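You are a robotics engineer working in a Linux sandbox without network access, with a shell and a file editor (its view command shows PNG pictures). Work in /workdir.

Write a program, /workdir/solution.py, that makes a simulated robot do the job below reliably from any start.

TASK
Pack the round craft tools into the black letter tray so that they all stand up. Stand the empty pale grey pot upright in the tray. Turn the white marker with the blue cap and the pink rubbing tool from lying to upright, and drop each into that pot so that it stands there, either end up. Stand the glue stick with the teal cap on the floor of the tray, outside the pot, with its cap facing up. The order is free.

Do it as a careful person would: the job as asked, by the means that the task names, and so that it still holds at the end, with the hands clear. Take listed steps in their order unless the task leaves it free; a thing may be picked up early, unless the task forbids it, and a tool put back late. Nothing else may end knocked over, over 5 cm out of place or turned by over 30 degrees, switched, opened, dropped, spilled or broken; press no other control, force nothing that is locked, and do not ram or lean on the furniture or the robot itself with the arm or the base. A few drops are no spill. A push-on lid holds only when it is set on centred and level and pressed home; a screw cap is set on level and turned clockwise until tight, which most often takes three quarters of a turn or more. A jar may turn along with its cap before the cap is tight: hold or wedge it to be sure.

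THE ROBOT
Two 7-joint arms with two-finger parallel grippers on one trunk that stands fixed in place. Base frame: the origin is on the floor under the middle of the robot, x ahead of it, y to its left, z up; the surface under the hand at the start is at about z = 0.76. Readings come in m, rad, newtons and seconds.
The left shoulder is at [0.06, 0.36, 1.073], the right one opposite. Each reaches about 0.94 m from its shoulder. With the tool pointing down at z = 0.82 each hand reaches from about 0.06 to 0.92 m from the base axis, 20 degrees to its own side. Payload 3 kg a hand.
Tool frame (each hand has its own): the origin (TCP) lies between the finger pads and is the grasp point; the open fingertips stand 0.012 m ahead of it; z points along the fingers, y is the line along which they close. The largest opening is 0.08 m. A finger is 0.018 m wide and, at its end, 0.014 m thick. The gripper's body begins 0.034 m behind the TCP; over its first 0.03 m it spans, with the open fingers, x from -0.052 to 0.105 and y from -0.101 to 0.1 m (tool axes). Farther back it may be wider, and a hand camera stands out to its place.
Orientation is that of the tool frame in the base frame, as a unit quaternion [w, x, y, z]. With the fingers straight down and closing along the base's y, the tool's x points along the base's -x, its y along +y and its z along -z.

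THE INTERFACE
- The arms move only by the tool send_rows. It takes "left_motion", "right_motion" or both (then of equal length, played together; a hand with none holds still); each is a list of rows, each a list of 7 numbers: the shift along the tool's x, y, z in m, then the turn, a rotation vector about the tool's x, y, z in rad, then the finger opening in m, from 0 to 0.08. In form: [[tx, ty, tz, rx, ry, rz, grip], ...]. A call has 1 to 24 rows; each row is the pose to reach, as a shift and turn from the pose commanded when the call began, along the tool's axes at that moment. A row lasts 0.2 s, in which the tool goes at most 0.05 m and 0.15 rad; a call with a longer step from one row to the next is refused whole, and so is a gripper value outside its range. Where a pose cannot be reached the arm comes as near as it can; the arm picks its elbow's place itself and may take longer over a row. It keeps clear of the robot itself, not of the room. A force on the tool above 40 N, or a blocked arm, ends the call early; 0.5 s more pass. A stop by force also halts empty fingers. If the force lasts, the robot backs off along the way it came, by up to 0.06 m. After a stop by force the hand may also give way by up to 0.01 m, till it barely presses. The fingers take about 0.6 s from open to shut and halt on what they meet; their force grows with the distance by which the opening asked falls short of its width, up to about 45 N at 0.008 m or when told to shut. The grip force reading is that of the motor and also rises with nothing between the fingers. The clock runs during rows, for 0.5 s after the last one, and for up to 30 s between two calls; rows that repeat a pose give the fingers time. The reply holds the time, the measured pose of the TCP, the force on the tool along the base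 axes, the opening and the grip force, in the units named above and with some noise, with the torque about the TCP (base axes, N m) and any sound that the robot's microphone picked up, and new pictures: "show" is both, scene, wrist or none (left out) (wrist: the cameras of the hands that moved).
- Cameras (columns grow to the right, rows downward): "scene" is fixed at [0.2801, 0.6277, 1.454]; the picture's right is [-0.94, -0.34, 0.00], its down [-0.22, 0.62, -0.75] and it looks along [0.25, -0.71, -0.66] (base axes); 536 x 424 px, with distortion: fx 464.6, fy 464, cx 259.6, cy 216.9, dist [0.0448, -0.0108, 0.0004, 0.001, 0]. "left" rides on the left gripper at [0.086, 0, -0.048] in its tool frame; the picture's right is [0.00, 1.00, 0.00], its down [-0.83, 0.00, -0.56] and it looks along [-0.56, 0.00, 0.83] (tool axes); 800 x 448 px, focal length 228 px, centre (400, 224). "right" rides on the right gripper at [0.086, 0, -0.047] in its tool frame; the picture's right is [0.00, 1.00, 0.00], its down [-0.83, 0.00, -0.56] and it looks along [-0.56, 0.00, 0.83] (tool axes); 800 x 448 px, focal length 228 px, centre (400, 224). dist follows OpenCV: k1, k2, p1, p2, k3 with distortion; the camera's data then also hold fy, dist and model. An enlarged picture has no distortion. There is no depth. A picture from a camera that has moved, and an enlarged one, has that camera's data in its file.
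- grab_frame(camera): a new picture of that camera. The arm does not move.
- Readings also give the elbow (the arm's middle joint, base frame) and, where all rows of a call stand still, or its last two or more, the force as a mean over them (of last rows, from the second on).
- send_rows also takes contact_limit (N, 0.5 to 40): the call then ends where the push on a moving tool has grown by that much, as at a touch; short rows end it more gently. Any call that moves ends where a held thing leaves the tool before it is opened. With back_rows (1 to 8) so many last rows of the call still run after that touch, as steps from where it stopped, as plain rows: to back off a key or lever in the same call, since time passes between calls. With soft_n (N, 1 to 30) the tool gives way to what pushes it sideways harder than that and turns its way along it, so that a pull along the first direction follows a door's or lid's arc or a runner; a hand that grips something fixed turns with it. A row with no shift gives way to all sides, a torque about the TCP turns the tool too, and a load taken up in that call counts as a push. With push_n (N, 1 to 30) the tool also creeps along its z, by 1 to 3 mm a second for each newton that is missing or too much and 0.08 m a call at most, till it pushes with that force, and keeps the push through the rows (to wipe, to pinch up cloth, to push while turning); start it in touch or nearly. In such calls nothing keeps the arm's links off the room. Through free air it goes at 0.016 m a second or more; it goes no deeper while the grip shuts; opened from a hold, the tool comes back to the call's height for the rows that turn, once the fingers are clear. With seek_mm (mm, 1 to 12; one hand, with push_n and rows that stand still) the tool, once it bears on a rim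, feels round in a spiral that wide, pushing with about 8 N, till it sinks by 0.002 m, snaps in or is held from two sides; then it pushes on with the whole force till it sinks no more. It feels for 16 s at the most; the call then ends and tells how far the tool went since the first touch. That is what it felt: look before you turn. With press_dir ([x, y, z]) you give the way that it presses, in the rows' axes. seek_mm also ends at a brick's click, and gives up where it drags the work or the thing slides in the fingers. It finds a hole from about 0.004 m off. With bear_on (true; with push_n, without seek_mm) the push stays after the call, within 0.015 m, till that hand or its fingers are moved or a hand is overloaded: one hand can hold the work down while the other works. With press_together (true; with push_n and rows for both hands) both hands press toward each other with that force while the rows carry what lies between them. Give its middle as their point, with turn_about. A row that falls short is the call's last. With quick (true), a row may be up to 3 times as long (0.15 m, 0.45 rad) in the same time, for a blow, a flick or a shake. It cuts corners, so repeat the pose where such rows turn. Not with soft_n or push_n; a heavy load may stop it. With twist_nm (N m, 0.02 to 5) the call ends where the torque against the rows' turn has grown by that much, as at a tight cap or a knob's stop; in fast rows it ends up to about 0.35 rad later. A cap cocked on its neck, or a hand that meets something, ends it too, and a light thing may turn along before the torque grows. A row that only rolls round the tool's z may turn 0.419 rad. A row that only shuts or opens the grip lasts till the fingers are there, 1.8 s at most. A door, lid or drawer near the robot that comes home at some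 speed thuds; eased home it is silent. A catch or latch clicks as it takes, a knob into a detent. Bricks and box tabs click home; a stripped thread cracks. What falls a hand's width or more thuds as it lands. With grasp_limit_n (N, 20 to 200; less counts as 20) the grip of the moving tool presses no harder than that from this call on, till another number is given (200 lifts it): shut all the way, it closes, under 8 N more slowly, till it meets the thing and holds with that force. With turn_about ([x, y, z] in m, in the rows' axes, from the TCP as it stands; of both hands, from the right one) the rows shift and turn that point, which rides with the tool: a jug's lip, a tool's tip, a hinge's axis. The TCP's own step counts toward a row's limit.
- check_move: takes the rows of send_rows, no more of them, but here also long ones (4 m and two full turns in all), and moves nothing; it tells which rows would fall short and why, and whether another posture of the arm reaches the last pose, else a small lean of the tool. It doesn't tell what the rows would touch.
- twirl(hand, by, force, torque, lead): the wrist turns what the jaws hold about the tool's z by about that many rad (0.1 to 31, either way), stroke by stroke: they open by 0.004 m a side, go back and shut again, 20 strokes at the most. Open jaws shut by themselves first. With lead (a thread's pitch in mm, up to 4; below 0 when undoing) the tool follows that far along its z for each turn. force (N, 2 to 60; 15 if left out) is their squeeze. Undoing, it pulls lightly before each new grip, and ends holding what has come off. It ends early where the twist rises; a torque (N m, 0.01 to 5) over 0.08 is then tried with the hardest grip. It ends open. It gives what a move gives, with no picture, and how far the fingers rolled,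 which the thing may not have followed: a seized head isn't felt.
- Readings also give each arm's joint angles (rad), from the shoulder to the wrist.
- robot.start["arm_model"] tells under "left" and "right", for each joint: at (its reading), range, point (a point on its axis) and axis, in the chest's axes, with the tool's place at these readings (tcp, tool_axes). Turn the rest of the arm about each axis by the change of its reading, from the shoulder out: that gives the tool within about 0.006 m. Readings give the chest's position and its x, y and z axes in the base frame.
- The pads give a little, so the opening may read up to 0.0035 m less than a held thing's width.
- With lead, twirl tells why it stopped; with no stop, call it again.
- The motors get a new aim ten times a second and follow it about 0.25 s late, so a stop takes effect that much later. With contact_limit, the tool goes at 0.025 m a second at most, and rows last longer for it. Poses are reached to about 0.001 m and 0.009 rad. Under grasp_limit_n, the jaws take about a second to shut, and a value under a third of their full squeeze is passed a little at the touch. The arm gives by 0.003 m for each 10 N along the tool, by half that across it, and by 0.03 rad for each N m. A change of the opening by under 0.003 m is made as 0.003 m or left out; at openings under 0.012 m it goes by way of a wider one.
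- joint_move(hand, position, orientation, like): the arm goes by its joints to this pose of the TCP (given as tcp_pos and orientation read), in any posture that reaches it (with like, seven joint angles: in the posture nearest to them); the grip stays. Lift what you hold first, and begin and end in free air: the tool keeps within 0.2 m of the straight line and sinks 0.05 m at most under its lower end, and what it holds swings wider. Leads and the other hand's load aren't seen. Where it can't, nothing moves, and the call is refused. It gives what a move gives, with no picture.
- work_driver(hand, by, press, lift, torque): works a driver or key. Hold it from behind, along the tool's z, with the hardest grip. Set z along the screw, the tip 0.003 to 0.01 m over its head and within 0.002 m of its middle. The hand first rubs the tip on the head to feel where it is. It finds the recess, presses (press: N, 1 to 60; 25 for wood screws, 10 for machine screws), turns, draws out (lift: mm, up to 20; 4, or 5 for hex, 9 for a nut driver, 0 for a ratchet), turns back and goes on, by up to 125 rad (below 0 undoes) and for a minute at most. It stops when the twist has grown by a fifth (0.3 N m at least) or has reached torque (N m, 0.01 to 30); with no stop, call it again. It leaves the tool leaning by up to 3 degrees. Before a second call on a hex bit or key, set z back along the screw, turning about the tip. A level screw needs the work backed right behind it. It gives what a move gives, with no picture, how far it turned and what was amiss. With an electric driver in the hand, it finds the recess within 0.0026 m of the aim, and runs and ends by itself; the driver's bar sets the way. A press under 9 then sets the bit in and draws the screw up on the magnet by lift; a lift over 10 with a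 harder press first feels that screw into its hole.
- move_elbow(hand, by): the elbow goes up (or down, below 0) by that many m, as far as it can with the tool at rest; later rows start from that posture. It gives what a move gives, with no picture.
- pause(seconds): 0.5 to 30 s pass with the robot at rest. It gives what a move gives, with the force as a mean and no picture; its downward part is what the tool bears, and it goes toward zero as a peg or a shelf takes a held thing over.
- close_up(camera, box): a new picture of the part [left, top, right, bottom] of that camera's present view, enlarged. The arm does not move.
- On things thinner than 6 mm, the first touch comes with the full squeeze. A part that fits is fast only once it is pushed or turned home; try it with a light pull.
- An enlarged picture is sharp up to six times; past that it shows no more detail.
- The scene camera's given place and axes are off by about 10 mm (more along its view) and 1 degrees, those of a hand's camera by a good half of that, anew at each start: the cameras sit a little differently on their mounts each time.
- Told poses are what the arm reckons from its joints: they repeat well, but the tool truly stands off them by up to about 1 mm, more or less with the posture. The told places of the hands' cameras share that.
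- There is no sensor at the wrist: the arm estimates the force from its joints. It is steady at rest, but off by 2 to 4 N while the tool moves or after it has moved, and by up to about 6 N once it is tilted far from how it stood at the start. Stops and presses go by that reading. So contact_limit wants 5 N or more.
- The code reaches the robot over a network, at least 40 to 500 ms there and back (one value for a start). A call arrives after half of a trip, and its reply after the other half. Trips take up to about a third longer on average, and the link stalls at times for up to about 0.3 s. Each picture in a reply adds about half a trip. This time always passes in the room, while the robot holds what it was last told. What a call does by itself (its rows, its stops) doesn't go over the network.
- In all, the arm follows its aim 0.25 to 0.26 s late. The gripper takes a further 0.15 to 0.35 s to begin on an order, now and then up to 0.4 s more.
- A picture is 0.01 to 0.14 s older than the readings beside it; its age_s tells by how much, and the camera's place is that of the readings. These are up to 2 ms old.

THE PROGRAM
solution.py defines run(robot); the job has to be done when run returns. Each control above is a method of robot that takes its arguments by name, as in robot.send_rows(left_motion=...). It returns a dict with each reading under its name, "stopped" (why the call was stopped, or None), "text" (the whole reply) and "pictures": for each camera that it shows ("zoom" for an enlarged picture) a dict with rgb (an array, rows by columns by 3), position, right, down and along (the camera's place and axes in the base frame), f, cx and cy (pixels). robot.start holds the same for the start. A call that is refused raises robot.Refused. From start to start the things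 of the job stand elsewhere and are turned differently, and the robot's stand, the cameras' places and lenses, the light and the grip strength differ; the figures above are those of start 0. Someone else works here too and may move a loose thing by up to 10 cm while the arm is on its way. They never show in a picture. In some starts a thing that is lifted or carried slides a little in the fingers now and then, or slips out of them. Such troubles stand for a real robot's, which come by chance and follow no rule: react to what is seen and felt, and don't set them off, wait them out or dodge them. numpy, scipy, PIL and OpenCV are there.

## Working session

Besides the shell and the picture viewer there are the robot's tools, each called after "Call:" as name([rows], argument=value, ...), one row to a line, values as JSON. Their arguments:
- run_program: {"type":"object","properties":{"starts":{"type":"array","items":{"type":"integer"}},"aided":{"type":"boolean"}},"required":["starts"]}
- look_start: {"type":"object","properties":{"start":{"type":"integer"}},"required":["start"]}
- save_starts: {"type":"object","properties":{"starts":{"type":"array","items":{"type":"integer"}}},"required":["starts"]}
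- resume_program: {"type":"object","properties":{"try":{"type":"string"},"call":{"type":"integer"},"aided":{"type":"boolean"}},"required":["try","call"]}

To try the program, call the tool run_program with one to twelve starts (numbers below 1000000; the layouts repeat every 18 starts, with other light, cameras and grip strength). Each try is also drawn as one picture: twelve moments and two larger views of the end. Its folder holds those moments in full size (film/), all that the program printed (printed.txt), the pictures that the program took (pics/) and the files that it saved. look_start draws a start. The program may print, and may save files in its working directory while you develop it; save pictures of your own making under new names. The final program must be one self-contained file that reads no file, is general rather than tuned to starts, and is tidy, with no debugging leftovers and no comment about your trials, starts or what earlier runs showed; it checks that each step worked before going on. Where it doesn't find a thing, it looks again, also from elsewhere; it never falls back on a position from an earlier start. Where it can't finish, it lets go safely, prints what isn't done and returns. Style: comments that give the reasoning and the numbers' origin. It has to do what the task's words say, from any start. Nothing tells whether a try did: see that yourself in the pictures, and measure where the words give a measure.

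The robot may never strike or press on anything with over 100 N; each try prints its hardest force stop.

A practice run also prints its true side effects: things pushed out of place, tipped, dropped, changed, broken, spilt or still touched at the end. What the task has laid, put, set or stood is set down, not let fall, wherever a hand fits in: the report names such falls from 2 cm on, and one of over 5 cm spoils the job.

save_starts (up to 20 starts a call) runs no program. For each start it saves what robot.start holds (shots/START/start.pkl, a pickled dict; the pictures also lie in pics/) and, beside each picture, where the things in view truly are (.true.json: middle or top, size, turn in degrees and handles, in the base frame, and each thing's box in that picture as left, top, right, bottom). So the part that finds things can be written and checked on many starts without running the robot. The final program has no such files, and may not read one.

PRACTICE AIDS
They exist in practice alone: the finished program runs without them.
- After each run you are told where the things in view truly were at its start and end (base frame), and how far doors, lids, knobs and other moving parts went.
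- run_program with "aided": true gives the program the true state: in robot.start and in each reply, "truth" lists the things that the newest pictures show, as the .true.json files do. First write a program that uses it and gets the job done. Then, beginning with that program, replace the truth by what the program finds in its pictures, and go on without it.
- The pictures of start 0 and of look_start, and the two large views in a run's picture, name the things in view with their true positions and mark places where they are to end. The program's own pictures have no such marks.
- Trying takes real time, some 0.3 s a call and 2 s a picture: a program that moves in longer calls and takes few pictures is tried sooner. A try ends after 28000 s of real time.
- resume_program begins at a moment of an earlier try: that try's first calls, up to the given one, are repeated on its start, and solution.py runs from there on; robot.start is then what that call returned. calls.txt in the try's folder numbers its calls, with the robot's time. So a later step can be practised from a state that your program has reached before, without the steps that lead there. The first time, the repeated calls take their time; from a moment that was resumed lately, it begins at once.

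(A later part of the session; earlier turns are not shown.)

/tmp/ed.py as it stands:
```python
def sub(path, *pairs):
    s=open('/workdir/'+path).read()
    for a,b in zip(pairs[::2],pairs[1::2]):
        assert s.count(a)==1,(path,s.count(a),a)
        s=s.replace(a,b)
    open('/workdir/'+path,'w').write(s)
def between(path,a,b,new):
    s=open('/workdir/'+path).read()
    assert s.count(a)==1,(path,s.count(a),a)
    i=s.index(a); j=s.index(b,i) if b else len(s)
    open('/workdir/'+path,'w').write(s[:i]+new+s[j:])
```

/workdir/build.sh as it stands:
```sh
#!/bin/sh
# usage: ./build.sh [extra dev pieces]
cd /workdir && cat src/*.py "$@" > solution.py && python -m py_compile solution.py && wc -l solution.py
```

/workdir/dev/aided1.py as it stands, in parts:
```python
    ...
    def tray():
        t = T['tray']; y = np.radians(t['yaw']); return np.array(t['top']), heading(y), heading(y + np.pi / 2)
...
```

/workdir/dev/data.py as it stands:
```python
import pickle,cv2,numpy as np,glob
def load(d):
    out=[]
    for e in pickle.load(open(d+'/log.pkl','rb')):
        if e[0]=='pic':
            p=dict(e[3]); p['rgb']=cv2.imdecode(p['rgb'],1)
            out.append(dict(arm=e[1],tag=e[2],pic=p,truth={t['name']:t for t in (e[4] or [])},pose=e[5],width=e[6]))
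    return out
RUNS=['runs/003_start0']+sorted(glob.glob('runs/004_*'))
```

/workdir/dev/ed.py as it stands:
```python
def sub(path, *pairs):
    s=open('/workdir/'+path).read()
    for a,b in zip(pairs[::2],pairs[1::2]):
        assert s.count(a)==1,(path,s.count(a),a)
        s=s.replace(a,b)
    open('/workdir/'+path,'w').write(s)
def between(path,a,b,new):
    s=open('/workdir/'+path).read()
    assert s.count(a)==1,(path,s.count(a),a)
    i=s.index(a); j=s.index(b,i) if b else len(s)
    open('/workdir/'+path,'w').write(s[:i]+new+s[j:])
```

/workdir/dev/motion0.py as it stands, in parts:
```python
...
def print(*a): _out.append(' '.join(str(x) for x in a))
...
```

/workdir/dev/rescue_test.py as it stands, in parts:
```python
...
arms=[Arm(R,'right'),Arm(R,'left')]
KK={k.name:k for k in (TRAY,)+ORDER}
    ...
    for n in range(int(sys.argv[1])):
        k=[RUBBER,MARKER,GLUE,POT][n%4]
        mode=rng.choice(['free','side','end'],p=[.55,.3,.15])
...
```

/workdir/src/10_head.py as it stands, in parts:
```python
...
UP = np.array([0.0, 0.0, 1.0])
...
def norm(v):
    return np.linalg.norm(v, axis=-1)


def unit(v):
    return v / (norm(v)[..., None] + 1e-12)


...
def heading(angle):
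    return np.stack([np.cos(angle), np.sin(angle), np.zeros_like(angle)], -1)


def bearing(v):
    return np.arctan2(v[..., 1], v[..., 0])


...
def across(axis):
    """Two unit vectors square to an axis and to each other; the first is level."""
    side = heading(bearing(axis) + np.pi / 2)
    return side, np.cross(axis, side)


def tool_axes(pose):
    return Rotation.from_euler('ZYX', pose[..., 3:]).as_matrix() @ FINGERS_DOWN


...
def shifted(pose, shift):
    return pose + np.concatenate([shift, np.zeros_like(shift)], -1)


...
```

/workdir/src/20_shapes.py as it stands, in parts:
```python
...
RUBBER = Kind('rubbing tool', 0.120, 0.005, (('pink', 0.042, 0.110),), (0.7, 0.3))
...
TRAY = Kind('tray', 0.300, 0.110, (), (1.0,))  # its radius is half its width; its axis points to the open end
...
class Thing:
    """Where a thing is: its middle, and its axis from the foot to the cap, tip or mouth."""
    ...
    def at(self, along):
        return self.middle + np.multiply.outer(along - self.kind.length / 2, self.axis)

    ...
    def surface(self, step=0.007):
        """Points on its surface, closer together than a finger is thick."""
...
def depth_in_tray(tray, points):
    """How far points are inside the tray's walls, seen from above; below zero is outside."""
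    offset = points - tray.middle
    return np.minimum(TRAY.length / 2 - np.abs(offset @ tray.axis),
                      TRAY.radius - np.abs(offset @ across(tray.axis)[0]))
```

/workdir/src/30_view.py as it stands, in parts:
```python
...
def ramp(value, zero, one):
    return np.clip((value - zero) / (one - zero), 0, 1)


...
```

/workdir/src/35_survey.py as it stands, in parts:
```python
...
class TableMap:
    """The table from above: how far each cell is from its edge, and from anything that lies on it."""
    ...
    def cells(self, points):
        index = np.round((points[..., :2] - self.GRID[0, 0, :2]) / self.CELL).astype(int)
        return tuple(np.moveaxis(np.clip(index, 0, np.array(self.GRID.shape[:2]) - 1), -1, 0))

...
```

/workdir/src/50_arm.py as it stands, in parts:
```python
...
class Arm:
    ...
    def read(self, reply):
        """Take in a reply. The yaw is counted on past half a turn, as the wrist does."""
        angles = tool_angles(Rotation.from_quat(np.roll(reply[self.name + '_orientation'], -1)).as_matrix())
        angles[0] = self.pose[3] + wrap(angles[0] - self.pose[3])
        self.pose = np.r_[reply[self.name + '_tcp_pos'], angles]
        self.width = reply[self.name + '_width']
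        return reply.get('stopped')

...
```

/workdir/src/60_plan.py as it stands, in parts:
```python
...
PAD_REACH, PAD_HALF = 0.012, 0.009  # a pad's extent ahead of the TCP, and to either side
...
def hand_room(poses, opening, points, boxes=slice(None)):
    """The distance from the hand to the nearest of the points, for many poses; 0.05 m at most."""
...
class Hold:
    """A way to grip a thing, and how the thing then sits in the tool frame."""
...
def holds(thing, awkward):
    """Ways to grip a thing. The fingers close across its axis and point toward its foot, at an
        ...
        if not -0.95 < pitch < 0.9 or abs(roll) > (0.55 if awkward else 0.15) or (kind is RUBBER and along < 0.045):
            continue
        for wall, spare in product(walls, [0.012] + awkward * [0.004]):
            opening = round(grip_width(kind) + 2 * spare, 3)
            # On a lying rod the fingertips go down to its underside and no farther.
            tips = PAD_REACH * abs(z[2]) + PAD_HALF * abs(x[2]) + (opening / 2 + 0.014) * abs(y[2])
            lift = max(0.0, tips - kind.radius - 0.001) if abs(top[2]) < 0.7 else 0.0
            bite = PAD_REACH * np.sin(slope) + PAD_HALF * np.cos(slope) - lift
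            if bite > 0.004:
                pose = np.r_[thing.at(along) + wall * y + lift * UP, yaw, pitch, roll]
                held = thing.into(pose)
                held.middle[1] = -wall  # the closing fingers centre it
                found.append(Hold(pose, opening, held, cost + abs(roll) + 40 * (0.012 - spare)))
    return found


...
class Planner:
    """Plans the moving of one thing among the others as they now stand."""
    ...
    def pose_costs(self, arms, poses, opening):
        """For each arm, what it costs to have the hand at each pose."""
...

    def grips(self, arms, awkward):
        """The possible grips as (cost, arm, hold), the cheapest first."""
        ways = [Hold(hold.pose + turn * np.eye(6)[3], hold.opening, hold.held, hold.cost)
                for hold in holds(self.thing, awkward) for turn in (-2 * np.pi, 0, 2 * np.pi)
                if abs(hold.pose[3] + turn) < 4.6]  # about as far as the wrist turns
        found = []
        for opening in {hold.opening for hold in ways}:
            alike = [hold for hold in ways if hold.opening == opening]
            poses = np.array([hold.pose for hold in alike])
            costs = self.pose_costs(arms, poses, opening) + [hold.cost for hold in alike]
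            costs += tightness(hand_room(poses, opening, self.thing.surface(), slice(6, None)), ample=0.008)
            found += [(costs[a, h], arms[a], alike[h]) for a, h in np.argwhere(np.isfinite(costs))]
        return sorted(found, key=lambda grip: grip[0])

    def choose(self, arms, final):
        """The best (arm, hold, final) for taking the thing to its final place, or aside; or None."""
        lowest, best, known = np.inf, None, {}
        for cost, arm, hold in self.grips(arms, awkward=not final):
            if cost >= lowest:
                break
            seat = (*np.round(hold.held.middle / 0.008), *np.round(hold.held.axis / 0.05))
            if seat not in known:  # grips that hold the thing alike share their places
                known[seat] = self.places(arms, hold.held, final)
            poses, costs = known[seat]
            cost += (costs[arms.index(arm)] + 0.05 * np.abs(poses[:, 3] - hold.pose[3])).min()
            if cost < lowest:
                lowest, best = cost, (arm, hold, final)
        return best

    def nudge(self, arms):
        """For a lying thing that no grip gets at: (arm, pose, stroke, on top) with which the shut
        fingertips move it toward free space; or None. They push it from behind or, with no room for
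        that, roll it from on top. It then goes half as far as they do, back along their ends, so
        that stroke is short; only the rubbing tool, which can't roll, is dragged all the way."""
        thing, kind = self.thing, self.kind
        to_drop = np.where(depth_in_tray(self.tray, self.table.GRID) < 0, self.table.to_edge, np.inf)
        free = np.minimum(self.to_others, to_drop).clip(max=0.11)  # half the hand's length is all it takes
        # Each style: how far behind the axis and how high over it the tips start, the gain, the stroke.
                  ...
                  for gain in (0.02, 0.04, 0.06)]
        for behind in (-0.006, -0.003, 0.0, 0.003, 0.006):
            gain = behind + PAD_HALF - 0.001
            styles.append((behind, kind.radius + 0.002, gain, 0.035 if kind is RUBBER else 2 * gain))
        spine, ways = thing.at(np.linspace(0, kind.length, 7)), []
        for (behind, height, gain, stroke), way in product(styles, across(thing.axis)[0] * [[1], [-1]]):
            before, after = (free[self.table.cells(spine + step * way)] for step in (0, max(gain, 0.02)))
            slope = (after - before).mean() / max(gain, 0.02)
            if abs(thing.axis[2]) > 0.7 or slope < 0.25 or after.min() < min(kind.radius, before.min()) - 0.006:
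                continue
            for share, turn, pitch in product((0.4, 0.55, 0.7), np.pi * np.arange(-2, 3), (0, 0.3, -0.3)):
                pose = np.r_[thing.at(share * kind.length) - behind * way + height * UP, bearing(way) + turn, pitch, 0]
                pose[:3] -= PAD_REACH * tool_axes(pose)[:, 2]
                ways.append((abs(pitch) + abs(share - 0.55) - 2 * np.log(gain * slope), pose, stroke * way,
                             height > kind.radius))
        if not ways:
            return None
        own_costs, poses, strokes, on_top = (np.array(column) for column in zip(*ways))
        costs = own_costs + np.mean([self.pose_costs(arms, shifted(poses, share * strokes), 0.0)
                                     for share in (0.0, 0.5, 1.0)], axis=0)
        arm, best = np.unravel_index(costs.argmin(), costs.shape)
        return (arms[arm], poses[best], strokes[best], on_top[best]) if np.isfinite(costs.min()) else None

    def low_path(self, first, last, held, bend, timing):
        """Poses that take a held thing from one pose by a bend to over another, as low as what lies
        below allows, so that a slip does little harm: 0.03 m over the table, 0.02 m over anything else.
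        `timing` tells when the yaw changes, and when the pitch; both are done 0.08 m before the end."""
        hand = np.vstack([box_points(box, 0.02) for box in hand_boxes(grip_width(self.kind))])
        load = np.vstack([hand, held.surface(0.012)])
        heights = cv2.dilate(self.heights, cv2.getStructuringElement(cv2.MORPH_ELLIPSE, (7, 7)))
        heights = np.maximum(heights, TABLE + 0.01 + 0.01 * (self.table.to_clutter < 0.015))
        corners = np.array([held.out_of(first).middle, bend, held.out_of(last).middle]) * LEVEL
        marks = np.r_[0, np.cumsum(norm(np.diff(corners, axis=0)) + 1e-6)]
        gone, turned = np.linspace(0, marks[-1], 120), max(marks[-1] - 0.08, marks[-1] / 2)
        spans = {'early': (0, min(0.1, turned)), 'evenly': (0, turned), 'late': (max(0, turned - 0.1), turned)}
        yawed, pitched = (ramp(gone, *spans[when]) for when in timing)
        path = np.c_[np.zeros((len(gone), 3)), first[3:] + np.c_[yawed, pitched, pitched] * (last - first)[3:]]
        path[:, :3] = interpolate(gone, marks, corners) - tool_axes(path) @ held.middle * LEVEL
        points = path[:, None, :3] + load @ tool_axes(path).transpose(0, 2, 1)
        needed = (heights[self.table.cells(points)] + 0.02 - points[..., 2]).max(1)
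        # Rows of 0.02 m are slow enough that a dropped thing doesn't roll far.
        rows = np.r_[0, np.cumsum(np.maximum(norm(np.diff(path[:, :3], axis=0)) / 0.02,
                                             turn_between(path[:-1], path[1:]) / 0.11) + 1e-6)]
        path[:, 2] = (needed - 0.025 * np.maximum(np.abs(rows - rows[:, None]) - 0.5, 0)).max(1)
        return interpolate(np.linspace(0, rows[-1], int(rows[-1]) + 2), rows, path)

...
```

```bash
cd /workdir && cat dev/trace.py && cat dev/off.py && ls runs
```

```text
# ---- development tracing
import pickle as _pk, time as _tm, traceback as _tb
_LOG, _OUT, _S = [], [], dict(truth={}, tag='', clock=0, job=None)
_N = {'pot':'brush pot','rubbing tool':'burnisher','marker':'marker pen','glue stick':'glue stick','tray':'letter tray'}
np.set_printoptions(suppress=True, linewidth=200, precision=3)
def _say(*a): _OUT.append(f"{_S['clock']:6.1f} " + ' '.join(str(x) for x in a))
def _desc(t):
    if t is None: return 'None'
    tr = _S['truth'].get(_N[t.kind.name]); s = f'{t.kind.name[:3]} {t.middle} tilt {np.degrees(t.tilt):.0f} yaw {np.degrees(bearing(t.axis)):.0f} sc {t.score:.2f}'
    if tr: s += f" ERR {((t.middle - tr['centre']) * 1000).round().astype(int)[:2 if t.kind is TRAY else 3]} tilt {tr['tilt']} z {tr['foot_top_z']}"
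    return s
def _wrap(owner, name, after=None, tag=False):
    f = owner[name] if isinstance(owner, dict) else getattr(owner, name)
    def g(*a, **k):
        old = _S['tag']
        if tag: _S['tag'] = name
        t = _tm.process_time(); r = f(*a, **k); _S['dt'] = round(_tm.process_time() - t, 1); _S['tag'] = old
        if after: after(r, *a, **k)
        return r
    if isinstance(owner, dict): owner[name] = g
    else: setattr(owner, name, g)
def _look(self):
    o = self.robot.grab_frame(camera=self.name); p = o['pictures'][self.name]
    for t in o.get('truth') or []: _S['truth'][t['name']] = t
    q = dict(p); q['rgb'] = cv2.imencode('.png', p['rgb'])[1]
    _LOG.append(('pic', self.name, _S['tag'], q, o.get('truth'), self.pose.copy(), self.width))
    return View(p, self.camera, self.pose, self.width)
Arm.look = _look
_n = lambda: len(_LOG) - 1
def _rd(r, self, reply): _S['clock'] = reply['clock']; _S['reply'] = reply
_wrap(Arm, 'read', _rd)
_wrap(Arm, 'move', lambda r, a, *w, **k: r and _say('  STOP', r[:70], 'short by', (a.pose - w[-1]), k, _S['reply'][a.name + '_wrist_force'], _S['reply'][a.name + '_joint angles'] if 'short' in r else ''))
_wrap(Arm, 'grip', lambda r, a, w: w == 0 and _say('  grip', a.width, r))
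_wrap(Arm, 'swing', lambda r, a, g: r and _say('  swing stop', r, g))
_wrap(globals(), 'calibrate', lambda r, c, v: _say('cal', r, c.mount * 1000))
_wrap(globals(), 'search', lambda r, k, v, *a: _say(f'  #{_n()} search', _desc(r), 'seen', r and k is not TRAY and sightings(r, v)))
_wrap(globals(), 'search_pot', lambda r, k, v, *a: _say(f'  #{_n()} potsearch', _desc(r), 'seen', sightings(r, v)))
_wrap(globals(), 'track', lambda r, t, *a, **k: t.kind is TRAY and r.distance_to(t) > 0.012 and r.score > .27 and _say(f'  #{_n()} TRAY', _desc(r)))
_rc = Job.recheck
def _recheck(t, v, b, s):
    r = _rc(t, v, b, s); a, w = evidence(t.kind, t.middle, t.axis, [v], b)
    _say(f'  #{_n()} track', _desc(r) if r else 'GONE', 'was %.2f/%.2f' % (a[0], w[0])); return r
Job.recheck = staticmethod(_recheck)
_wrap(globals(), 'measure_in_hand', lambda r, h, v, *a: _say(f'  #{_n()} inhand d', ((r.middle - h.middle) * 1000).round(), round(norm(r.axis - h.axis), 2), _desc(r.out_of(v.pose))))
_wrap(Planner, 'choose', lambda r, p, *a, **k: _say('CHOOSE' if k.get('final') else 'ASIDE', p.kind.name, _S['dt'], 's', r and (r[0].name, r[1].pose, float(r[1].opening), round(float(r[1].cost), 2))))
_wrap(Planner, 'carry_path', lambda r, p, arm, held, goal: _say('  carry', len(r), 'top', r[:, 2].max().round(3), 'goal', goal))
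_wrap(Job, 'sweep', tag=True); _wrap(Job, 'approach', tag=True); _wrap(Job, 'pick', lambda r, *a: r is None and _say('  PICK FAILED'))
_wrap(Planner, 'nudge', lambda r, p, *a: _say('NUDGE', p.kind.name, r and (r[0].name, *r[1:])))
_wrap(Job, 'inspect', lambda r, j, *a: _say('  done:', [k.name[:3] for k in ORDER if j.is_done(k)]), True)
_wrap(Job, 'deliver', lambda r, j, a, f: (not r or not f) and _say('  DELIVER', 'final' if f else 'aside', r), True)
_wrap(Job, 'lower', lambda r, j, a, g, **k: _say('  lower', r, round((a.pose - g)[2] * 1000, 1)))
_wrap(Job, 'find', lambda r, j, k: _say('FIND', k.name, k in j.things))
_wrap(Job, '__init__', lambda r, j, *a: _S.update(job=j))
_run = run
def run(robot):
    try: _run(robot)
    except Exception: print(_tb.format_exc()[-900:]); _say(_tb.format_exc())
    finally:
        j = _S['job']; print('tries', list(j.tries.values()), 'cpu', round(_tm.process_time()))
        _LOG.append(('cams', {a.name: (a.camera.mount, a.camera.table_colour) for a in j.arms}, {k: v for k, v in robot.start.items() if k != 'pictures'}))
        _pk.dump(_LOG, open('log.pkl', 'wb')); open('out.txt', 'w').write('\n'.join(_OUT) + '\n')
import sys,time; sys.path.insert(0,'dev')
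from data import *
for f in sorted(glob.glob('src/[1-4]*.py')): exec(compile(open(f).read(),f,'exec'))
np.set_printoptions(suppress=True,linewidth=200,precision=3)
def views_of(d):
    CAL=pickle.load(open('dev/CAL.pkl','rb'))
    G=table_grid((.42,.66),(-.1,.5),.01)
    D=load(d)
    for arm in ['right','left']:
        c=Camera(); c.mount=CAL[d,arm][:6].copy()
        E=[e for e in D if e['arm']==arm]
        for e in E: e['view']=View(e['pic'],c,e['pose'],e['width'])
        V=[e['view'] for e in E]
        c.table_colour=np.median(np.vstack([sample(v.rgb.astype(np.float32),v.project(G))[sample(v.free,v.project(G))>0.99] for v in V[:5]]),0)
    return D
def tile(ims,cols,path='/tmp/a.png',w=None):
    w=w or 1600//cols
    ims=[cv2.resize(i,(w,w*i.shape[0]//i.shape[1]),interpolation=cv2.INTER_AREA) for i in ims]
    while len(ims)%cols: ims.append(ims[0]*0)
    cv2.imwrite(path,np.vstack([np.hstack(ims[i:i+cols]) for i in range(0,len(ims),cols)])[:,:,::-1])
def classes(v):
    im=np.repeat(v.rgb.mean(2,keepdims=True),3,2)*0.5
    for k,c in dict(white=(255,255,255),grey=(255,255,0),blue=(0,0,255),teal=(0,255,255),pink=(255,0,255)).items():
        a=v.colours[k][...,None]; im=im*(1-a)+a*np.array(c)
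    return (im*(0.5+0.5*v.free[...,None])).astype(np.uint8)
NAMES={'pot':'brush pot','rubbing tool':'burnisher','marker':'marker pen','glue stick':'glue stick','tray':'letter tray'}
def err(t,tr):
    c=np.array(tr['centre'])
    if t.kind is TRAY:
        return np.r_[(t.middle-c)[:2]*1000,np.degrees(wrap(bearing(t.axis)-np.radians(tr['yaw']-90)))].round(0)
    if t.kind in (POT,GLUE): return np.r_[(t.middle-c)*1000,np.degrees(t.tilt)-tr['tilt']].round(0)
    return np.r_[(t.middle-c)*1000,np.degrees(wrap(bearing(t.axis)-np.radians(tr['yaw'])))*np.sin(t.tilt)].round(0)
def draw(v,things):
    im=v.rgb.copy()
    for t in things:
        if t is None: continue
        if t.kind is TRAY:
            P=t.surface(0.01); P=P[(P[:,2]>TABLE+.06)|(P[:,2]<TABLE+.001)]
            for u in v.project(P):
                if np.abs(u).max()<2000: cv2.circle(im,tuple(u.round().astype(int)),1,(0,255,0),-1)
            continue
        for s0,s1 in [(0,t.kind.length)]+[b[1:] for b in t.kind.bands]+[(t.kind.length-1e-4,t.kind.length)]:
            u=v.project(silhouette(v,t.at(0.0)[None],t.axis[None],s0,s1,t.kind.radius))[0]
            if np.abs(u).max()<3000: cv2.polylines(im,[(u*16).round().astype(np.int32)],True,(255,0,0),1,cv2.LINE_AA,4)
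    return im
def log_views(d):
    L=pickle.load(open(d+'/log.pkl','rb')); C={}
    for a,(m,t) in L[-1][1].items():
        C[a]=Camera(); C[a].mount=m; C[a].table_colour=t
    out=[]
    for e in L[:-1]:
        p=dict(e[3]); p['rgb']=cv2.imdecode(p['rgb'],1)
        v=View(p,C[e[1]],e[5],e[6]); v.tag=e[2]; v.arm=e[1]; v.truth={t['name']:t for t in e[4] or []}; out.append(v)
    return out
002_start14
003_start0
004_start1
004_start2
004_start3
004_start4
004_start5
004_start6
005_start10
005_start11
005_start12
005_start13
005_start15
005_start7
005_start8
005_start9
006_start18
006_start20
006_start25
006_start27
007_start19
007_start21
007_start22
007_start23
007_start24
007_start26
```

```bash
cd /workdir && cat > /tmp/e.py <<'EOF'
exec(open('dev/ed.py').read())
p='src/60_plan.py'
sub(p,'''    def grips(self, arms, awkward):
        """The possible grips as (cost, arm, hold), the cheapest first."""
        ways = [Hold(hold.pose + turn * np.eye(6)[3], hold.opening, hold.held, hold.cost)
                for hold in holds(self.thing, awkward) for turn''','''    def grips(self, arms, thing, awkward):
        """The possible grips as (cost, arm, hold), the cheapest first."""
        ways = [Hold(hold.pose + turn * np.eye(6)[3], hold.opening, hold.held, hold.cost)
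                for hold in holds(thing, awkward) for turn''')
sub(p,'opening, self.thing.surface(), slice(6, None))','opening, thing.surface(), slice(6, None))')
sub(p,'self.grips(arms, awkward=not final)','self.grips(arms, self.thing, awkward=not final)')
sub(p,'''            if abs(thing.axis[2]) > 0.7 or slope < 0.25 or after.min() < min(kind.radius, before.min()) - 0.006:
                continue
''','''            if abs(thing.axis[2]) > 0.7 or after.min() < min(kind.radius, before.min()) - 0.006:
                continue
            frees = bool(self.grips(arms, Thing(kind, thing.middle + gain * way, thing.axis), awkward=True))
            worth = gain * slope * (slope > 0.25) + 0.05 * frees
''')
sub(p,'''                ways.append((abs(pitch) + abs(share - 0.55) - 2 * np.log(gain * slope), pose, stroke * way,
                             height > kind.radius))''','''                if worth:
                    cost = abs(pitch) + abs(share - 0.55) - 2 * np.log(worth)
                    ways.append((cost, pose, stroke * way, height > kind.radius))''')
EOF
python /tmp/e.py && time python dev/rescue_test.py 12 1
```

```text
rubbing tool side Prrnrrrrrr [ 0.    0.1  -3.14] -> [0. 0.] [ 0.42 -0.31  0.77] 19
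rubbing tool side PX [-0.03 -0.1  -3.14] -> [-0.03 -0.1 ] [ 0.61 -0.36  0.77] 4
rubbing tool side Prrnrrrrrr [-0.04 -0.1  -3.14] -> [-0.04 -0.  ] [ 0.39 -0.25  0.77] 19
pot end rrnX [-0.1   0.01  1.57] -> [-0.03  0.01] [ 0.49 -0.18  0.8 ] 7
pot free nX [-0.03  0.02 -2.79] -> [-0.02 -0.01] [ 0.51 -0.25  0.8 ] 6
pot free nX [-0.01  0.03  2.69] -> [-0.02  0.01] [ 0.52 -0.28  0.8 ] 3
rubbing tool end PX [-0.14 -0.04  1.57] -> [-0.14 -0.04] [ 0.53 -0.49  0.77] 5
pot end nX [ 0.1  -0.02  1.57] -> [ 0.04 -0.02] [ 0.47 -0.25  0.8 ] 5
rubbing tool free PX [-0.08 -0.08  0.07] -> [-0.08 -0.08] [ 0.37 -0.4   0.77] 5
pot free X [-0.03 -0.    1.26] -> [-0.03 -0.  ] [ 0.42 -0.32  0.8 ] 2
rubbing tool side Prrnrrrrrr [-0.05  0.1   0.  ] -> [-0.05  0.  ] [ 0.4  -0.22  0.77] 20
rubbing tool side Prrnrrrrrr [-0.01 -0.1  -3.14] -> [-0.01 -0.  ] [ 0.44 -0.42  0.77] 21
pot side rrnX [-0.05  0.06 -3.14] -> [-0.05 -0.01] [ 0.4  -0.26  0.8 ] 10
rub e:Ax1 e:PXx1 f:Ax2 f:PAx1 f:PXx1 f:PrAx1 s:PXx1 s:Prrnrrrrrrx4
mar e:PAx1 f:Ax5 f:PAx3 f:rrPnAx1 s:PrrnAx1 s:rPrrnAx1
glu e:Ax1 e:PrrrrAx1 e:rPAx2 f:Ax3 f:PAx1 f:PrrrAx1 f:rAx1 s:PrrrrAx1 s:rrrnAx1
pot e:nXx1 e:rrnXx1 f:Ax3 f:Xx1 f:nXx2 s:rrAx1 s:rrFx1 s:rrnAx1 s:rrnXx1
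real	5m16.940s
user	5m16.812s
sys	0m0.172s
```

```bash
cd /workdir && cat > /tmp/e.py <<'EOF'
exec(open('dev/ed.py').read())
p='src/60_plan.py'
sub(p,'''            if bite > 0.004:
''','''            if bite > (0.0015 if awkward else 0.004):
''')
sub(p,'''                found.append(Hold(pose, opening, held, cost + abs(roll) + 40 * (0.012 - spare)))''',
'''                own_cost = cost + abs(roll) + 40 * (0.012 - spare) + ramp(bite, 0.004, 0.0)
                found.append(Hold(pose, opening, held, own_cost))''')
EOF
python /tmp/e.py && sed -i 's/k=\[RUBBER,MARKER,GLUE,POT\]\[n%4\]/k=[RUBBER,MARKER,GLUE,POT][n%4 if len(sys.argv)<4 else int(sys.argv[3])]/' dev/rescue_test.py && time python dev/rescue_test.py 4 1 0; ./build.sh dev/trace.py
```

```text
rubbing tool free PX [-0.01 -0.07  2.82] -> [-0.01 -0.07] [ 0.59 -0.34  0.77] 5
rubbing tool free PX [0.03 0.08 0.28] -> [0.03 0.08] [ 0.43 -0.28  0.77] 5
rubbing tool side PX [0.05 0.1  0.  ] -> [0.05 0.1 ] [ 0.59 -0.33  0.77] 5
rubbing tool side PX [-0.06 -0.1  -3.14] -> [-0.06 -0.1 ] [ 0.39 -0.23  0.77] 5
rubbing tool side PX [-0.07  0.1  -3.14] -> [-0.07  0.1 ] [ 0.38 -0.44  0.77] 5
rubbing tool free PX [-0.08 -0.04  2.2 ] -> [-0.08 -0.04] [ 0.37 -0.36  0.77] 5
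rubbing tool free PX [-0.12 -0.    1.49] -> [-0.12 -0.  ] [ 0.33 -0.32  0.77] 5
rub e:PAx1 f:Ax1 f:PAx3 f:PXx4 f:PrAx1 s:PXx3 s:PrrnAx3
mar 
glu 
pot 
1570 solution.py
real	1m27.627s
user	1m27.589s
sys	0m0.096s
```

```bash
cd /workdir && cat > dev/nudge_dbg.py <<'EOF'
src=open('dev/rescue_test.py').read().split('rng=')[0]; exec(src)
W=pickle.load(open('/tmp/worlds.pkl','rb'))
for T0,md in W:
    m=TableMap.__new__(TableMap); m.__dict__.update(md)
    T0={KK[n]:Thing(KK[n],*v) for n,v in T0.items()}; tray=T0[TRAY]; side=across(tray.axis)[0]
    for (u,v,ang),p in [((-.01,-.07,2.82),(.59,-.34)),((.03,.08,.28),(.43,-.28)),((.05,.0975,0),(.59,-.33)),((-.06,-.0975,3.14),(.39,-.23)),((-.08,-.04,2.2),(.37,-.36)),((-.12,0,1.49),(.33,-.32))]:
        k=RUBBER;t=Thing(k,tray.middle+u*tray.axis+v*side+UP*(.004+k.radius),heading(bearing(tray.axis)+ang))
        if norm(t.middle[:2]-p)>.015: continue
        P=Planner(k,{TRAY:tray,k:t},m,[])
        free=P.to_others.clip(max=.11); spine=t.at(np.linspace(0,k.length,7))
        print((u,v,ang))
        for way in across(t.axis)[0]*[[1],[-1]]:
            b,a=(free[m.cells(spine+s*way)] for s in (0,.02)); print('  slope',((a-b).mean()/.02).round(2),a.min().round(3),b.min().round(3),end=' ')
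            poses=[]
            for pitch in (-.6,-.3,0,.3,.6):
              for turn in np.pi*np.arange(-2,3):
                pose=np.r_[t.at(.066)+.007*UP,bearing(way)+turn,pitch,0]; pose[:3]-=PAD_REACH*tool_axes(pose)[:,2]; poses.append(pose)
            poses=np.array(poses); print(P.pose_costs(arms,poses,0.).min(0).reshape(5,5).min(1), hand_room(poses,0.,P.obstacles).reshape(5,5).max(1)*1000)
        print('  ',P.nudge(arms) is not None, len(P.grips(arms,t,True)))
EOF
python dev/nudge_dbg.py
```

```text
(-0.01, -0.07, 2.82)
  slope -0.89 0.005 0.016 [ inf  inf  inf  inf 0.89] [15.03  1.67  0.    1.67 15.03]
  slope 0.94 0.033 0.016 [ inf  inf  inf  inf 0.89] [15.03  1.67  0.    1.67 15.03]
   False 0
(0.03, 0.08, 0.28)
  slope -0.76 0.0 0.01 [inf inf inf inf inf] [1.68 0.   0.   0.   1.68]
  slope 0.87 0.025 0.01 [inf inf inf inf inf] [1.68 0.   0.   0.   1.68]
   True 0
(0.05, 0.0975, 0)
  slope 0.18 0.005 0.005 [inf inf inf inf inf] [0. 0. 0. 0. 0.]
  slope 1.0 0.025 0.005 [inf inf inf inf inf] [0. 0. 0. 0. 0.]
   False 0
(-0.06, -0.0975, 3.14)
  slope 0.18 0.005 0.005 [inf inf inf inf inf] [0. 0. 0. 0. 0.]
  slope 1.0 0.025 0.005 [inf inf inf inf inf] [0. 0. 0. 0. 0.]
   False 0
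(-0.08, -0.04, 2.2)
  slope -0.72 0.005 0.015 [inf inf inf inf inf] [0. 0. 0. 0. 0.]
  slope 0.67 0.03 0.015 [inf inf inf inf inf] [0. 0. 0. 0. 0.]
   False 0
(-0.12, 0, 1.49)
  slope -1.0 0.0 0.02 [inf inf inf inf inf] [0. 0. 0. 0. 0.]
  slope 0.97 0.04 0.02 [inf inf inf inf inf] [0. 0. 0. 0. 0.]
   False 0
```

```bash
cd /workdir && cat > /tmp/e.py <<'EOF'
exec(open('dev/ed.py').read())
p='src/60_plan.py'
between(p,'    def nudge(self, arms):','    def low_path(','''    def nudge_worth(self, arms, shift):
        """What it is worth to move the lying thing: the room it gains, and more if a grip then fits."""
        thing, kind = self.thing, self.kind
        to_drop = np.where(depth_in_tray(self.tray, self.table.GRID) < 0, self.table.to_edge, np.inf)
        free = np.minimum(self.to_others, to_drop).clip(max=0.11)  # half the hand's length is all it takes
        spine, probe = thing.at(np.linspace(0, kind.length, 7)), max(norm(shift), 0.02)  # spans several cells
        before, after = (free[self.table.cells(spine + step * unit(shift))] for step in (0, probe))
        if abs(thing.axis[2]) > 0.7 or after.min() < min(kind.radius, before.min()) - 0.006:
            return 0.0
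        slope = (after - before).mean() / probe
        freed = bool(self.grips(arms, Thing(kind, thing.middle + shift, thing.axis), awkward=True))
        return norm(shift) * slope * (slope > 0.25) + 0.05 * freed

    def nudge(self, arms):
        """For a lying thing that no grip gets at: (arm, pose, stroke, on top) with which the shut
        fingertips move it toward free space; or None. They push it from behind or, with no room for
        that, roll it from on top. It then goes half as far as they do, back along their ends, so
        that stroke is short; only the rubbing tool, which can't roll, is dragged all the way."""
        thing, kind = self.thing, self.kind
        # Each style: how far behind the axis and how high over it the tips start, the gain, the stroke.
        styles = [(kind.radius + PAD_HALF + 0.004, 0.005 - min(kind.radius, 0.012), gain, gain + 0.004)
                  for gain in (0.02, 0.04, 0.06)]
        if kind is RUBBER:
            styles.append((0.002, kind.radius + 0.002, 0.035, 0.035))
        else:
            styles += [(gain - PAD_HALF + 0.001, kind.radius + 0.002, gain, 2 * gain)
                       for gain in (0.002, 0.005, 0.008, 0.011, 0.014)]
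        ways = []
        for (behind, height, gain, stroke), way in product(styles, across(thing.axis)[0] * [[1], [-1]]):
            worth, on_top = self.nudge_worth(arms, gain * way), height > kind.radius
            pitches = 0.3 * (np.arange(-1, 2) if on_top and kind is not RUBBER else np.arange(-3, 4))
            for share, turn, pitch in product((0.4, 0.55, 0.7, 0.85) if worth else (), np.pi * np.arange(-2, 3), pitches):
                tips = thing.at(share * kind.length) - behind * way + (height + PAD_HALF * abs(np.sin(pitch))) * UP
                pose = np.r_[tips, bearing(way) + turn, pitch, 0]
                cost = abs(pitch) + abs(share - 0.55) - 2 * np.log(worth)
                ways.append((cost, shifted(pose, -PAD_REACH * tool_axes(pose)[:, 2]), stroke * way, on_top))
        if not ways:
            return None
        own_costs, poses, strokes, on_top = (np.array(column) for column in zip(*ways))
        costs = own_costs + np.mean([self.pose_costs(arms, shifted(poses, share * strokes), 0.0)
                                     for share in (0.0, 0.5, 1.0)], axis=0)
        arm, best = np.unravel_index(costs.argmin(), costs.shape)
        return (arms[arm], poses[best], strokes[best], on_top[best]) if np.isfinite(costs.min()) else None

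''')
# the lowest edge of the tips, not their middle, is what touches when they are pitched
sub(p,'''                tips = thing.at(share * kind.length) - behind * way + (height + PAD_HALF * abs(np.sin(pitch))) * UP
                pose = np.r_[tips, bearing(way) + turn, pitch, 0]
                cost = abs(pitch) + abs(share - 0.55) - 2 * np.log(worth)
                ways.append((cost, shifted(pose, -PAD_REACH * tool_axes(pose)[:, 2]), stroke * way, on_top))
''','''                pose = np.r_[thing.at(share * kind.length) - behind * way + height * UP, bearing(way) + turn, pitch, 0]
                axes = tool_axes(pose)
                edge = -np.sign(axes[2, 0].round(6)) * PAD_HALF * axes[:, 0]  # of pitched tips, the lower one
                pose[:3] -= PAD_REACH * axes[:, 2] + edge * (1 if on_top and kind is RUBBER else UP)
                ways.append((abs(pitch) + abs(share - 0.55) - 2 * np.log(worth), pose, stroke * way, on_top))
''')
EOF
python /tmp/e.py && time python dev/rescue_test.py 4 1 0; ./build.sh dev/trace.py
```

```text
rubbing tool side PX [0.  0.1 0. ] -> [0.  0.1] [ 0.59 -0.28  0.77] 5
rubbing tool side PX [0.05 0.1  0.  ] -> [0.05 0.1 ] [ 0.59 -0.33  0.77] 5
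rubbing tool side PX [-0.06 -0.1  -3.14] -> [-0.06 -0.1 ] [ 0.39 -0.23  0.77] 5
rubbing tool side PX [-0.02  0.1  -3.14] -> [-0.02  0.1 ] [ 0.37 -0.39  0.77] 4
rubbing tool side PX [-0.07  0.1  -3.14] -> [-0.07  0.1 ] [ 0.38 -0.44  0.77] 4
rubbing tool side PX [-0.05  0.1   0.  ] -> [-0.05  0.1 ] [ 0.38 -0.42  0.77] 4
rubbing tool free PX [-0.08 -0.04  2.2 ] -> [-0.08 -0.04] [ 0.37 -0.36  0.77] 4
rubbing tool free PX [-0.12 -0.    1.49] -> [-0.12 -0.  ] [ 0.33 -0.32  0.77] 4
rub e:rAx1 f:Ax1 f:PAx3 f:PXx2 f:PnAx1 f:PrAx1 f:PrrrAx1 s:PXx6
mar 
glu 
pot 
1579 solution.py
real	1m4.397s
user	1m4.389s
sys	0m0.128s
```

```bash
cd /workdir && cat > /tmp/e.py <<'EOF'
exec(open('dev/ed.py').read())
p='src/60_plan.py'
sub(p,'''            styles.append((0.002, kind.radius + 0.002, 0.035, 0.035))
''','''            styles += [(behind, kind.radius + 0.002, 0.03 + behind, 0.035) for behind in (-0.006, -0.002, 0.002)]
''')
EOF
python /tmp/e.py && ./build.sh dev/trace.py
```

```text
1579 solution.py
```

Call:
run_program(starts=[40,44,39,41,34,35], aided=true)

```text
start 40: the program ran to its end; ended at 372 s after 217 calls; force stops 0; side effects: none; picture: runs/008_start40/film.png
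truly, at the start (base frame, m): brush pot middle [0.536, 0.164, 0.807], turned 91.0 degrees; tray top [0.496, -0.41, 0.764], turned 17.0 degrees; marker pen middle [0.575, 0.277, 0.769], turned 132.0 degrees; burnisher middle [0.819, 0.028, 0.772], turned -140.0 degrees; glue stick middle [0.498, -0.045, 0.808], turned -81.0 degrees; letter tray middle [0.496, -0.41, 0.792], turned 17.0 degrees; white backing board middle [0.783, 0.218, 0.761], turned -77.0 degrees; spent backing paper middle [0.812, 0.184, 0.763], its own corners [[0.784, 0.198, 0.763], [0.782, 0.172, 0.763], [0.84, 0.174, 0.763], [0.842, 0.19, 0.763]], 100% lying open; bare wood plaque middle [0.76, 0.42, 0.766], turned -87.0 degrees; printout middle [0.851, 0.254, 0.763], its own corners [[0.791, 0.329, 0.763], [0.794, 0.177, 0.763], [0.91, 0.179, 0.763], [0.907, 0.331, 0.761]], 100% lying open
truly, at the end (base frame, m): brush pot middle [0.537, -0.357, 0.811], turned 95.0 degrees; tray top [0.496, -0.41, 0.764], turned 17.0 degrees; marker pen middle [0.515, -0.343, 0.838], turned 75.0 degrees; burnisher middle [0.543, -0.363, 0.813], turned 4.0 degrees; glue stick middle [0.539, -0.459, 0.812], turned -67.0 degrees; letter tray middle [0.496, -0.41, 0.792], turned 17.0 degrees
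truly, parts that move: glue gun trigger slides from 0 (shut) to 12 (open) mm: -0 at the start, -0 to -0 on the way, -0 at the end; glue gun switch slides from 0 (shut) to 8 (open) mm: 0 at the start, 0 to 0 on the way, 0 at the end; loaded glue stick slides from 0 (shut) to 50 (open) mm: 0 at the start, 0 to 0 on the way, 0 at the end
All four things stand in the tray.
tries [1, 1, 3, 1] cpu 47

start 44: the program ran to its end; ended at 293 s after 165 calls; force stops 0; side effects: none; picture: runs/008_start44/film.png
truly, at the start (base frame, m): brush pot middle [0.569, 0.142, 0.807], turned 8.0 degrees; tray top [0.474, -0.325, 0.764], turned 103.0 degrees; marker pen middle [0.513, 0.295, 0.769], turned -114.0 degrees; burnisher middle [0.769, 0.078, 0.772], turned -140.0 degrees; glue stick middle [0.412, -0.142, 0.808], turned 21.0 degrees; white backing board middle [0.733, 0.268, 0.761], turned -77.0 degrees; spent backing paper middle [0.762, 0.234, 0.763], its own corners [[0.734, 0.248, 0.763], [0.732, 0.222, 0.763], [0.79, 0.225, 0.763], [0.792, 0.241, 0.763]], 100% lying open; olive sprig transfer middle [0.79, 0.113, 0.767], its own corners [[0.79, 0.126, 0.767], [0.754, 0.097, 0.767], [0.823, 0.111, 0.767], [0.828, 0.13, 0.767]], 100% lying open; printout middle [0.801, 0.304, 0.763], its own corners [[0.741, 0.379, 0.763], [0.744, 0.227, 0.763], [0.86, 0.229, 0.763], [0.857, 0.381, 0.761]], 100% lying open; framed sign middle [0.8, 0.0, 0.767], turned -90.0 degrees; letter tray middle [0.474, -0.325, 0.792], turned 103.0 degrees; small leaf transfer middle [0.782, -0.194, 0.76], its own corners [[0.746, -0.188, 0.76], [0.769, -0.205, 0.76], [0.796, -0.204, 0.76], [0.818, -0.186, 0.76]], 100% lying open; bare wood plaque middle [0.71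, 0.47, 0.766], turned -87.0 degrees; glue gun switch middle [0.685, -0.44, 0.792], slid to 0.0 (shut 0.0, open 0.008); glue gun trigger middle [0.72, -0.408, 0.775], slid to -0.0 (shut 0.0, open 0.012); hot glue gun middle [0.72, -0.405, 0.775], turned -90.0 degrees
truly, at the end (base frame, m): brush pot middle [0.54, -0.308, 0.811], turned 25.0 degrees; tray top [0.474, -0.325, 0.764], turned 103.0 degrees; marker pen middle [0.546, -0.318, 0.835], turned -176.0 degrees; burnisher middle [0.554, -0.312, 0.827], turned -33.0 degrees; glue stick middle [0.415, -0.32, 0.812], turned 20.0 degrees; old wood plaque middle [0.7, 0.665, 0.766], turned -94.0 degrees
truly, parts that move: glue gun switch slides from 0 (shut) to 8 (open) mm: 0 at the start, 0 to 0 on the way, 0 at the end; glue gun trigger slides from 0 (shut) to 12 (open) mm: -0 at the start, -0 to -0 on the way, -0 at the end; loaded glue stick slides from 0 (shut) to 50 (open) mm: 0 at the start, 0 to 0 on the way, 0 at the end
All four things stand in the tray.
tries [1, 1, 1, 1] cpu 37

start 39: the program ran to its end; ended at 322 s after 161 calls; force stops 0; side effects: none; picture: runs/008_start39/film.png
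truly, at the start (base frame, m): brush pot middle [0.465, 0.043, 0.807], turned 100.0 degrees; tray top [0.445, -0.373, 0.764], turned -165.0 degrees; marker pen middle [0.431, 0.364, 0.769], turned 50.0 degrees; burnisher middle [0.769, 0.078, 0.772], turned -140.0 degrees; glue stick middle [0.381, 0.12, 0.808], turned 152.0 degrees; letter tray middle [0.445, -0.373, 0.792], turned -165.0 degrees
truly, at the end (base frame, m): brush pot middle [0.43, -0.308, 0.811], turned 66.0 degrees; tray top [0.445, -0.373, 0.764], turned -165.0 degrees; marker pen middle [0.411, -0.302, 0.834], turned -148.0 degrees; burnisher middle [0.419, -0.315, 0.827], turned -153.0 degrees; glue stick middle [0.479, -0.424, 0.812], turned 152.0 degrees; old wood plaque middle [0.7, 0.665, 0.766], turned -94.0 degrees
truly, parts that move: glue gun switch slides from 0 (shut) to 8 (open) mm: 0 at the start, 0 to 0 on the way, 0 at the end; glue gun trigger slides from 0 (shut) to 12 (open) mm: -0 at the start, -0 to -0 on the way, -0 at the end; loaded glue stick slides from 0 (shut) to 50 (open) mm: 0 at the start, 0 to 0 on the way, 0 at the end
All four things stand in the tray.
tries [1, 1, 1, 1] cpu 35

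start 41: the program ran to its end; ended at 316 s after 164 calls; force stops 0; side effects: none; picture: runs/008_start41/film.png
truly, at the start (base frame, m): brush pot middle [0.589, 0.035, 0.807], turned -164.0 degrees; tray top [0.456, -0.209, 0.764], turned 92.0 degrees; marker pen middle [0.392, 0.038, 0.769], turned -113.0 degrees; burnisher middle [0.769, 0.078, 0.772], turned -140.0 degrees; glue stick middle [0.505, 0.017, 0.808], turned -97.0 degrees; letter tray middle [0.456, -0.209, 0.792], turned 92.0 degrees; white backing board middle [0.733, 0.268, 0.761], turned -77.0 degrees; spent backing paper middle [0.762, 0.234, 0.763], its own corners [[0.734, 0.248, 0.763], [0.732, 0.222, 0.763], [0.79, 0.224, 0.763], [0.792, 0.24, 0.763]], 100% lying open; glue gun switch middle [0.685, -0.44, 0.792], slid to 0.0 (shut 0.0, open 0.008); printout middle [0.801, 0.304, 0.763], its own corners [[0.741, 0.379, 0.763], [0.744, 0.227, 0.763], [0.86, 0.229, 0.763], [0.857, 0.381, 0.761]], 100% lying open; hot glue gun middle [0.72, -0.405, 0.775], turned -90.0 degrees; glue gun trigger middle [0.72, -0.408, 0.775], slid to -0.0 (shut 0.0, open 0.012); olive sprig transfer middle [0.79, 0.113, 0.767], its own corners [[0.79, 0.126, 0.767], [0.754, 0.097, 0.767], [0.823, 0.111, 0.767], [0.828, 0.13, 0.767]], 100% lying open; loaded glue stick middle [0.685, -0.473, 0.776], slid to 0.0 (shut 0.0, open 0.05); bare wood plaque middle [0.71, 0.47, 0.766], turned -87.0 degrees; silicone glue mat middle [0.725, -0.42, 0.761], turned -88.0 degrees
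truly, at the end (base frame, m): brush pot middle [0.534, -0.172, 0.811], turned -165.0 degrees; tray top [0.456, -0.209, 0.764], turned 92.0 degrees; marker pen middle [0.526, -0.171, 0.83], turned 27.0 degrees; burnisher middle [0.52, -0.186, 0.826], turned -122.0 degrees; glue stick middle [0.406, -0.185, 0.812], turned -97.0 degrees; old wood plaque middle [0.7, 0.665, 0.766], turned -94.0 degrees
truly, parts that move: glue gun switch slides from 0 (shut) to 8 (open) mm: 0 at the start, 0 to 0 on the way, 0 at the end; glue gun trigger slides from 0 (shut) to 12 (open) mm: -0 at the start, -0 to -0 on the way, -0 at the end; loaded glue stick slides from 0 (shut) to 50 (open) mm: 0 at the start, 0 to 0 on the way, 0 at the end
All four things stand in the tray.
tries [1, 1, 1, 1] cpu 41

start 34: the program ran to its end; ended at 362 s after 187 calls; force stops 0; side effects: none; picture: runs/008_start34/film.png
truly, at the start (base frame, m): brush pot middle [0.629, 0.143, 0.807], turned 140.0 degrees; tray top [0.524, -0.311, 0.764], turned 179.0 degrees; marker pen middle [0.53, 0.4, 0.769], turned -56.0 degrees; burnisher middle [0.819, 0.128, 0.772], turned -140.0 degrees; glue stick middle [0.544, 0.063, 0.808], turned 86.0 degrees; letter tray middle [0.524, -0.311, 0.792], turned 179.0 degrees; white backing board middle [0.783, 0.318, 0.761], turned -77.0 degrees; spent backing paper middle [0.812, 0.284, 0.763], its own corners [[0.784, 0.298, 0.763], [0.782, 0.272, 0.763], [0.84, 0.274, 0.763], [0.842, 0.29, 0.763]], 100% lying open; glue gun switch middle [0.735, -0.39, 0.792], slid to 0.0 (shut 0.0, open 0.008)
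truly, at the end (base frame, m): brush pot middle [0.51, -0.233, 0.811], turned 141.0 degrees; tray top [0.524, -0.311, 0.764], turned 179.0 degrees; marker pen middle [0.511, -0.246, 0.832], turned -114.0 degrees; burnisher middle [0.5, -0.248, 0.827], turned -152.0 degrees; glue stick middle [0.549, -0.356, 0.812], turned 89.0 degrees
truly, parts that move: glue gun switch slides from 0 (shut) to 8 (open) mm: 0 at the start, 0 to 0 on the way, 0 at the end; glue gun trigger slides from 0 (shut) to 12 (open) mm: -0 at the start, -0 to -0 on the way, -0 at the end; loaded glue stick slides from 0 (shut) to 50 (open) mm: 0 at the start, 0 to 0 on the way, 0 at the end
All four things stand in the tray.
tries [1, 1, 1, 2] cpu 38

start 35: the program ran to its end; ended at 446 s after 221 calls; force stops 0; side effects: none; picture: runs/008_start35/film.png
truly, at the start (base frame, m): brush pot middle [0.432, -0.023, 0.807], turned -91.0 degrees; tray top [0.39, -0.269, 0.764], turned -8.0 degrees; marker pen middle [0.383, 0.197, 0.769], turned 120.0 degrees; burnisher middle [0.719, 0.078, 0.772], turned -140.0 degrees; glue stick middle [0.511, 0.121, 0.808], turned -16.0 degrees; white backing board middle [0.683, 0.268, 0.761], turned -77.0 degrees; spent backing paper middle [0.712, 0.234, 0.763], its own corners [[0.684, 0.248, 0.763], [0.682, 0.222, 0.763], [0.74, 0.225, 0.763], [0.742, 0.241, 0.763]], 100% lying open; printout middle [0.751, 0.304, 0.763], its own corners [[0.691, 0.379, 0.763], [0.694, 0.227, 0.763], [0.81, 0.229, 0.763], [0.807, 0.381, 0.761]], 100% lying open; bare wood plaque middle [0.66, 0.47, 0.766], turned -87.0 degrees; letter tray middle [0.39, -0.269, 0.792], turned -8.0 degrees; lid middle [0.86, 0.4, 0.839], turned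 -100.0 degrees; olive sprig transfer middle [0.74, 0.113, 0.767], its own corners [[0.74, 0.126, 0.767], [0.704, 0.097, 0.767], [0.773, 0.111, 0.767], [0.778, 0.13, 0.767]], 100% lying open; paint brush middle [0.765, 0.47, 0.767], turned 88.0 degrees
truly, at the end (base frame, m): brush pot middle [0.41, -0.201, 0.811], turned -94.0 degrees; tray top [0.39, -0.269, 0.764], turned -8.0 degrees; marker pen middle [0.402, -0.2, 0.83], turned 29.0 degrees; burnisher middle [0.405, -0.22, 0.825], turned -122.0 degrees; glue stick middle [0.4, -0.33, 0.812], turned -15.0 degrees
truly, parts that move: glue gun switch slides from 0 (shut) to 8 (open) mm: 0 at the start, 0 to 0 on the way, 0 at the end; glue gun trigger slides from 0 (shut) to 12 (open) mm: -0 at the start, -0 to -0 on the way, -0 at the end; loaded glue stick slides from 0 (shut) to 50 (open) mm: 0 at the start, 0 to 0 on the way, 0 at the end
All four things stand in the tray.
tries [1, 1, 5, 1] cpu 50
```

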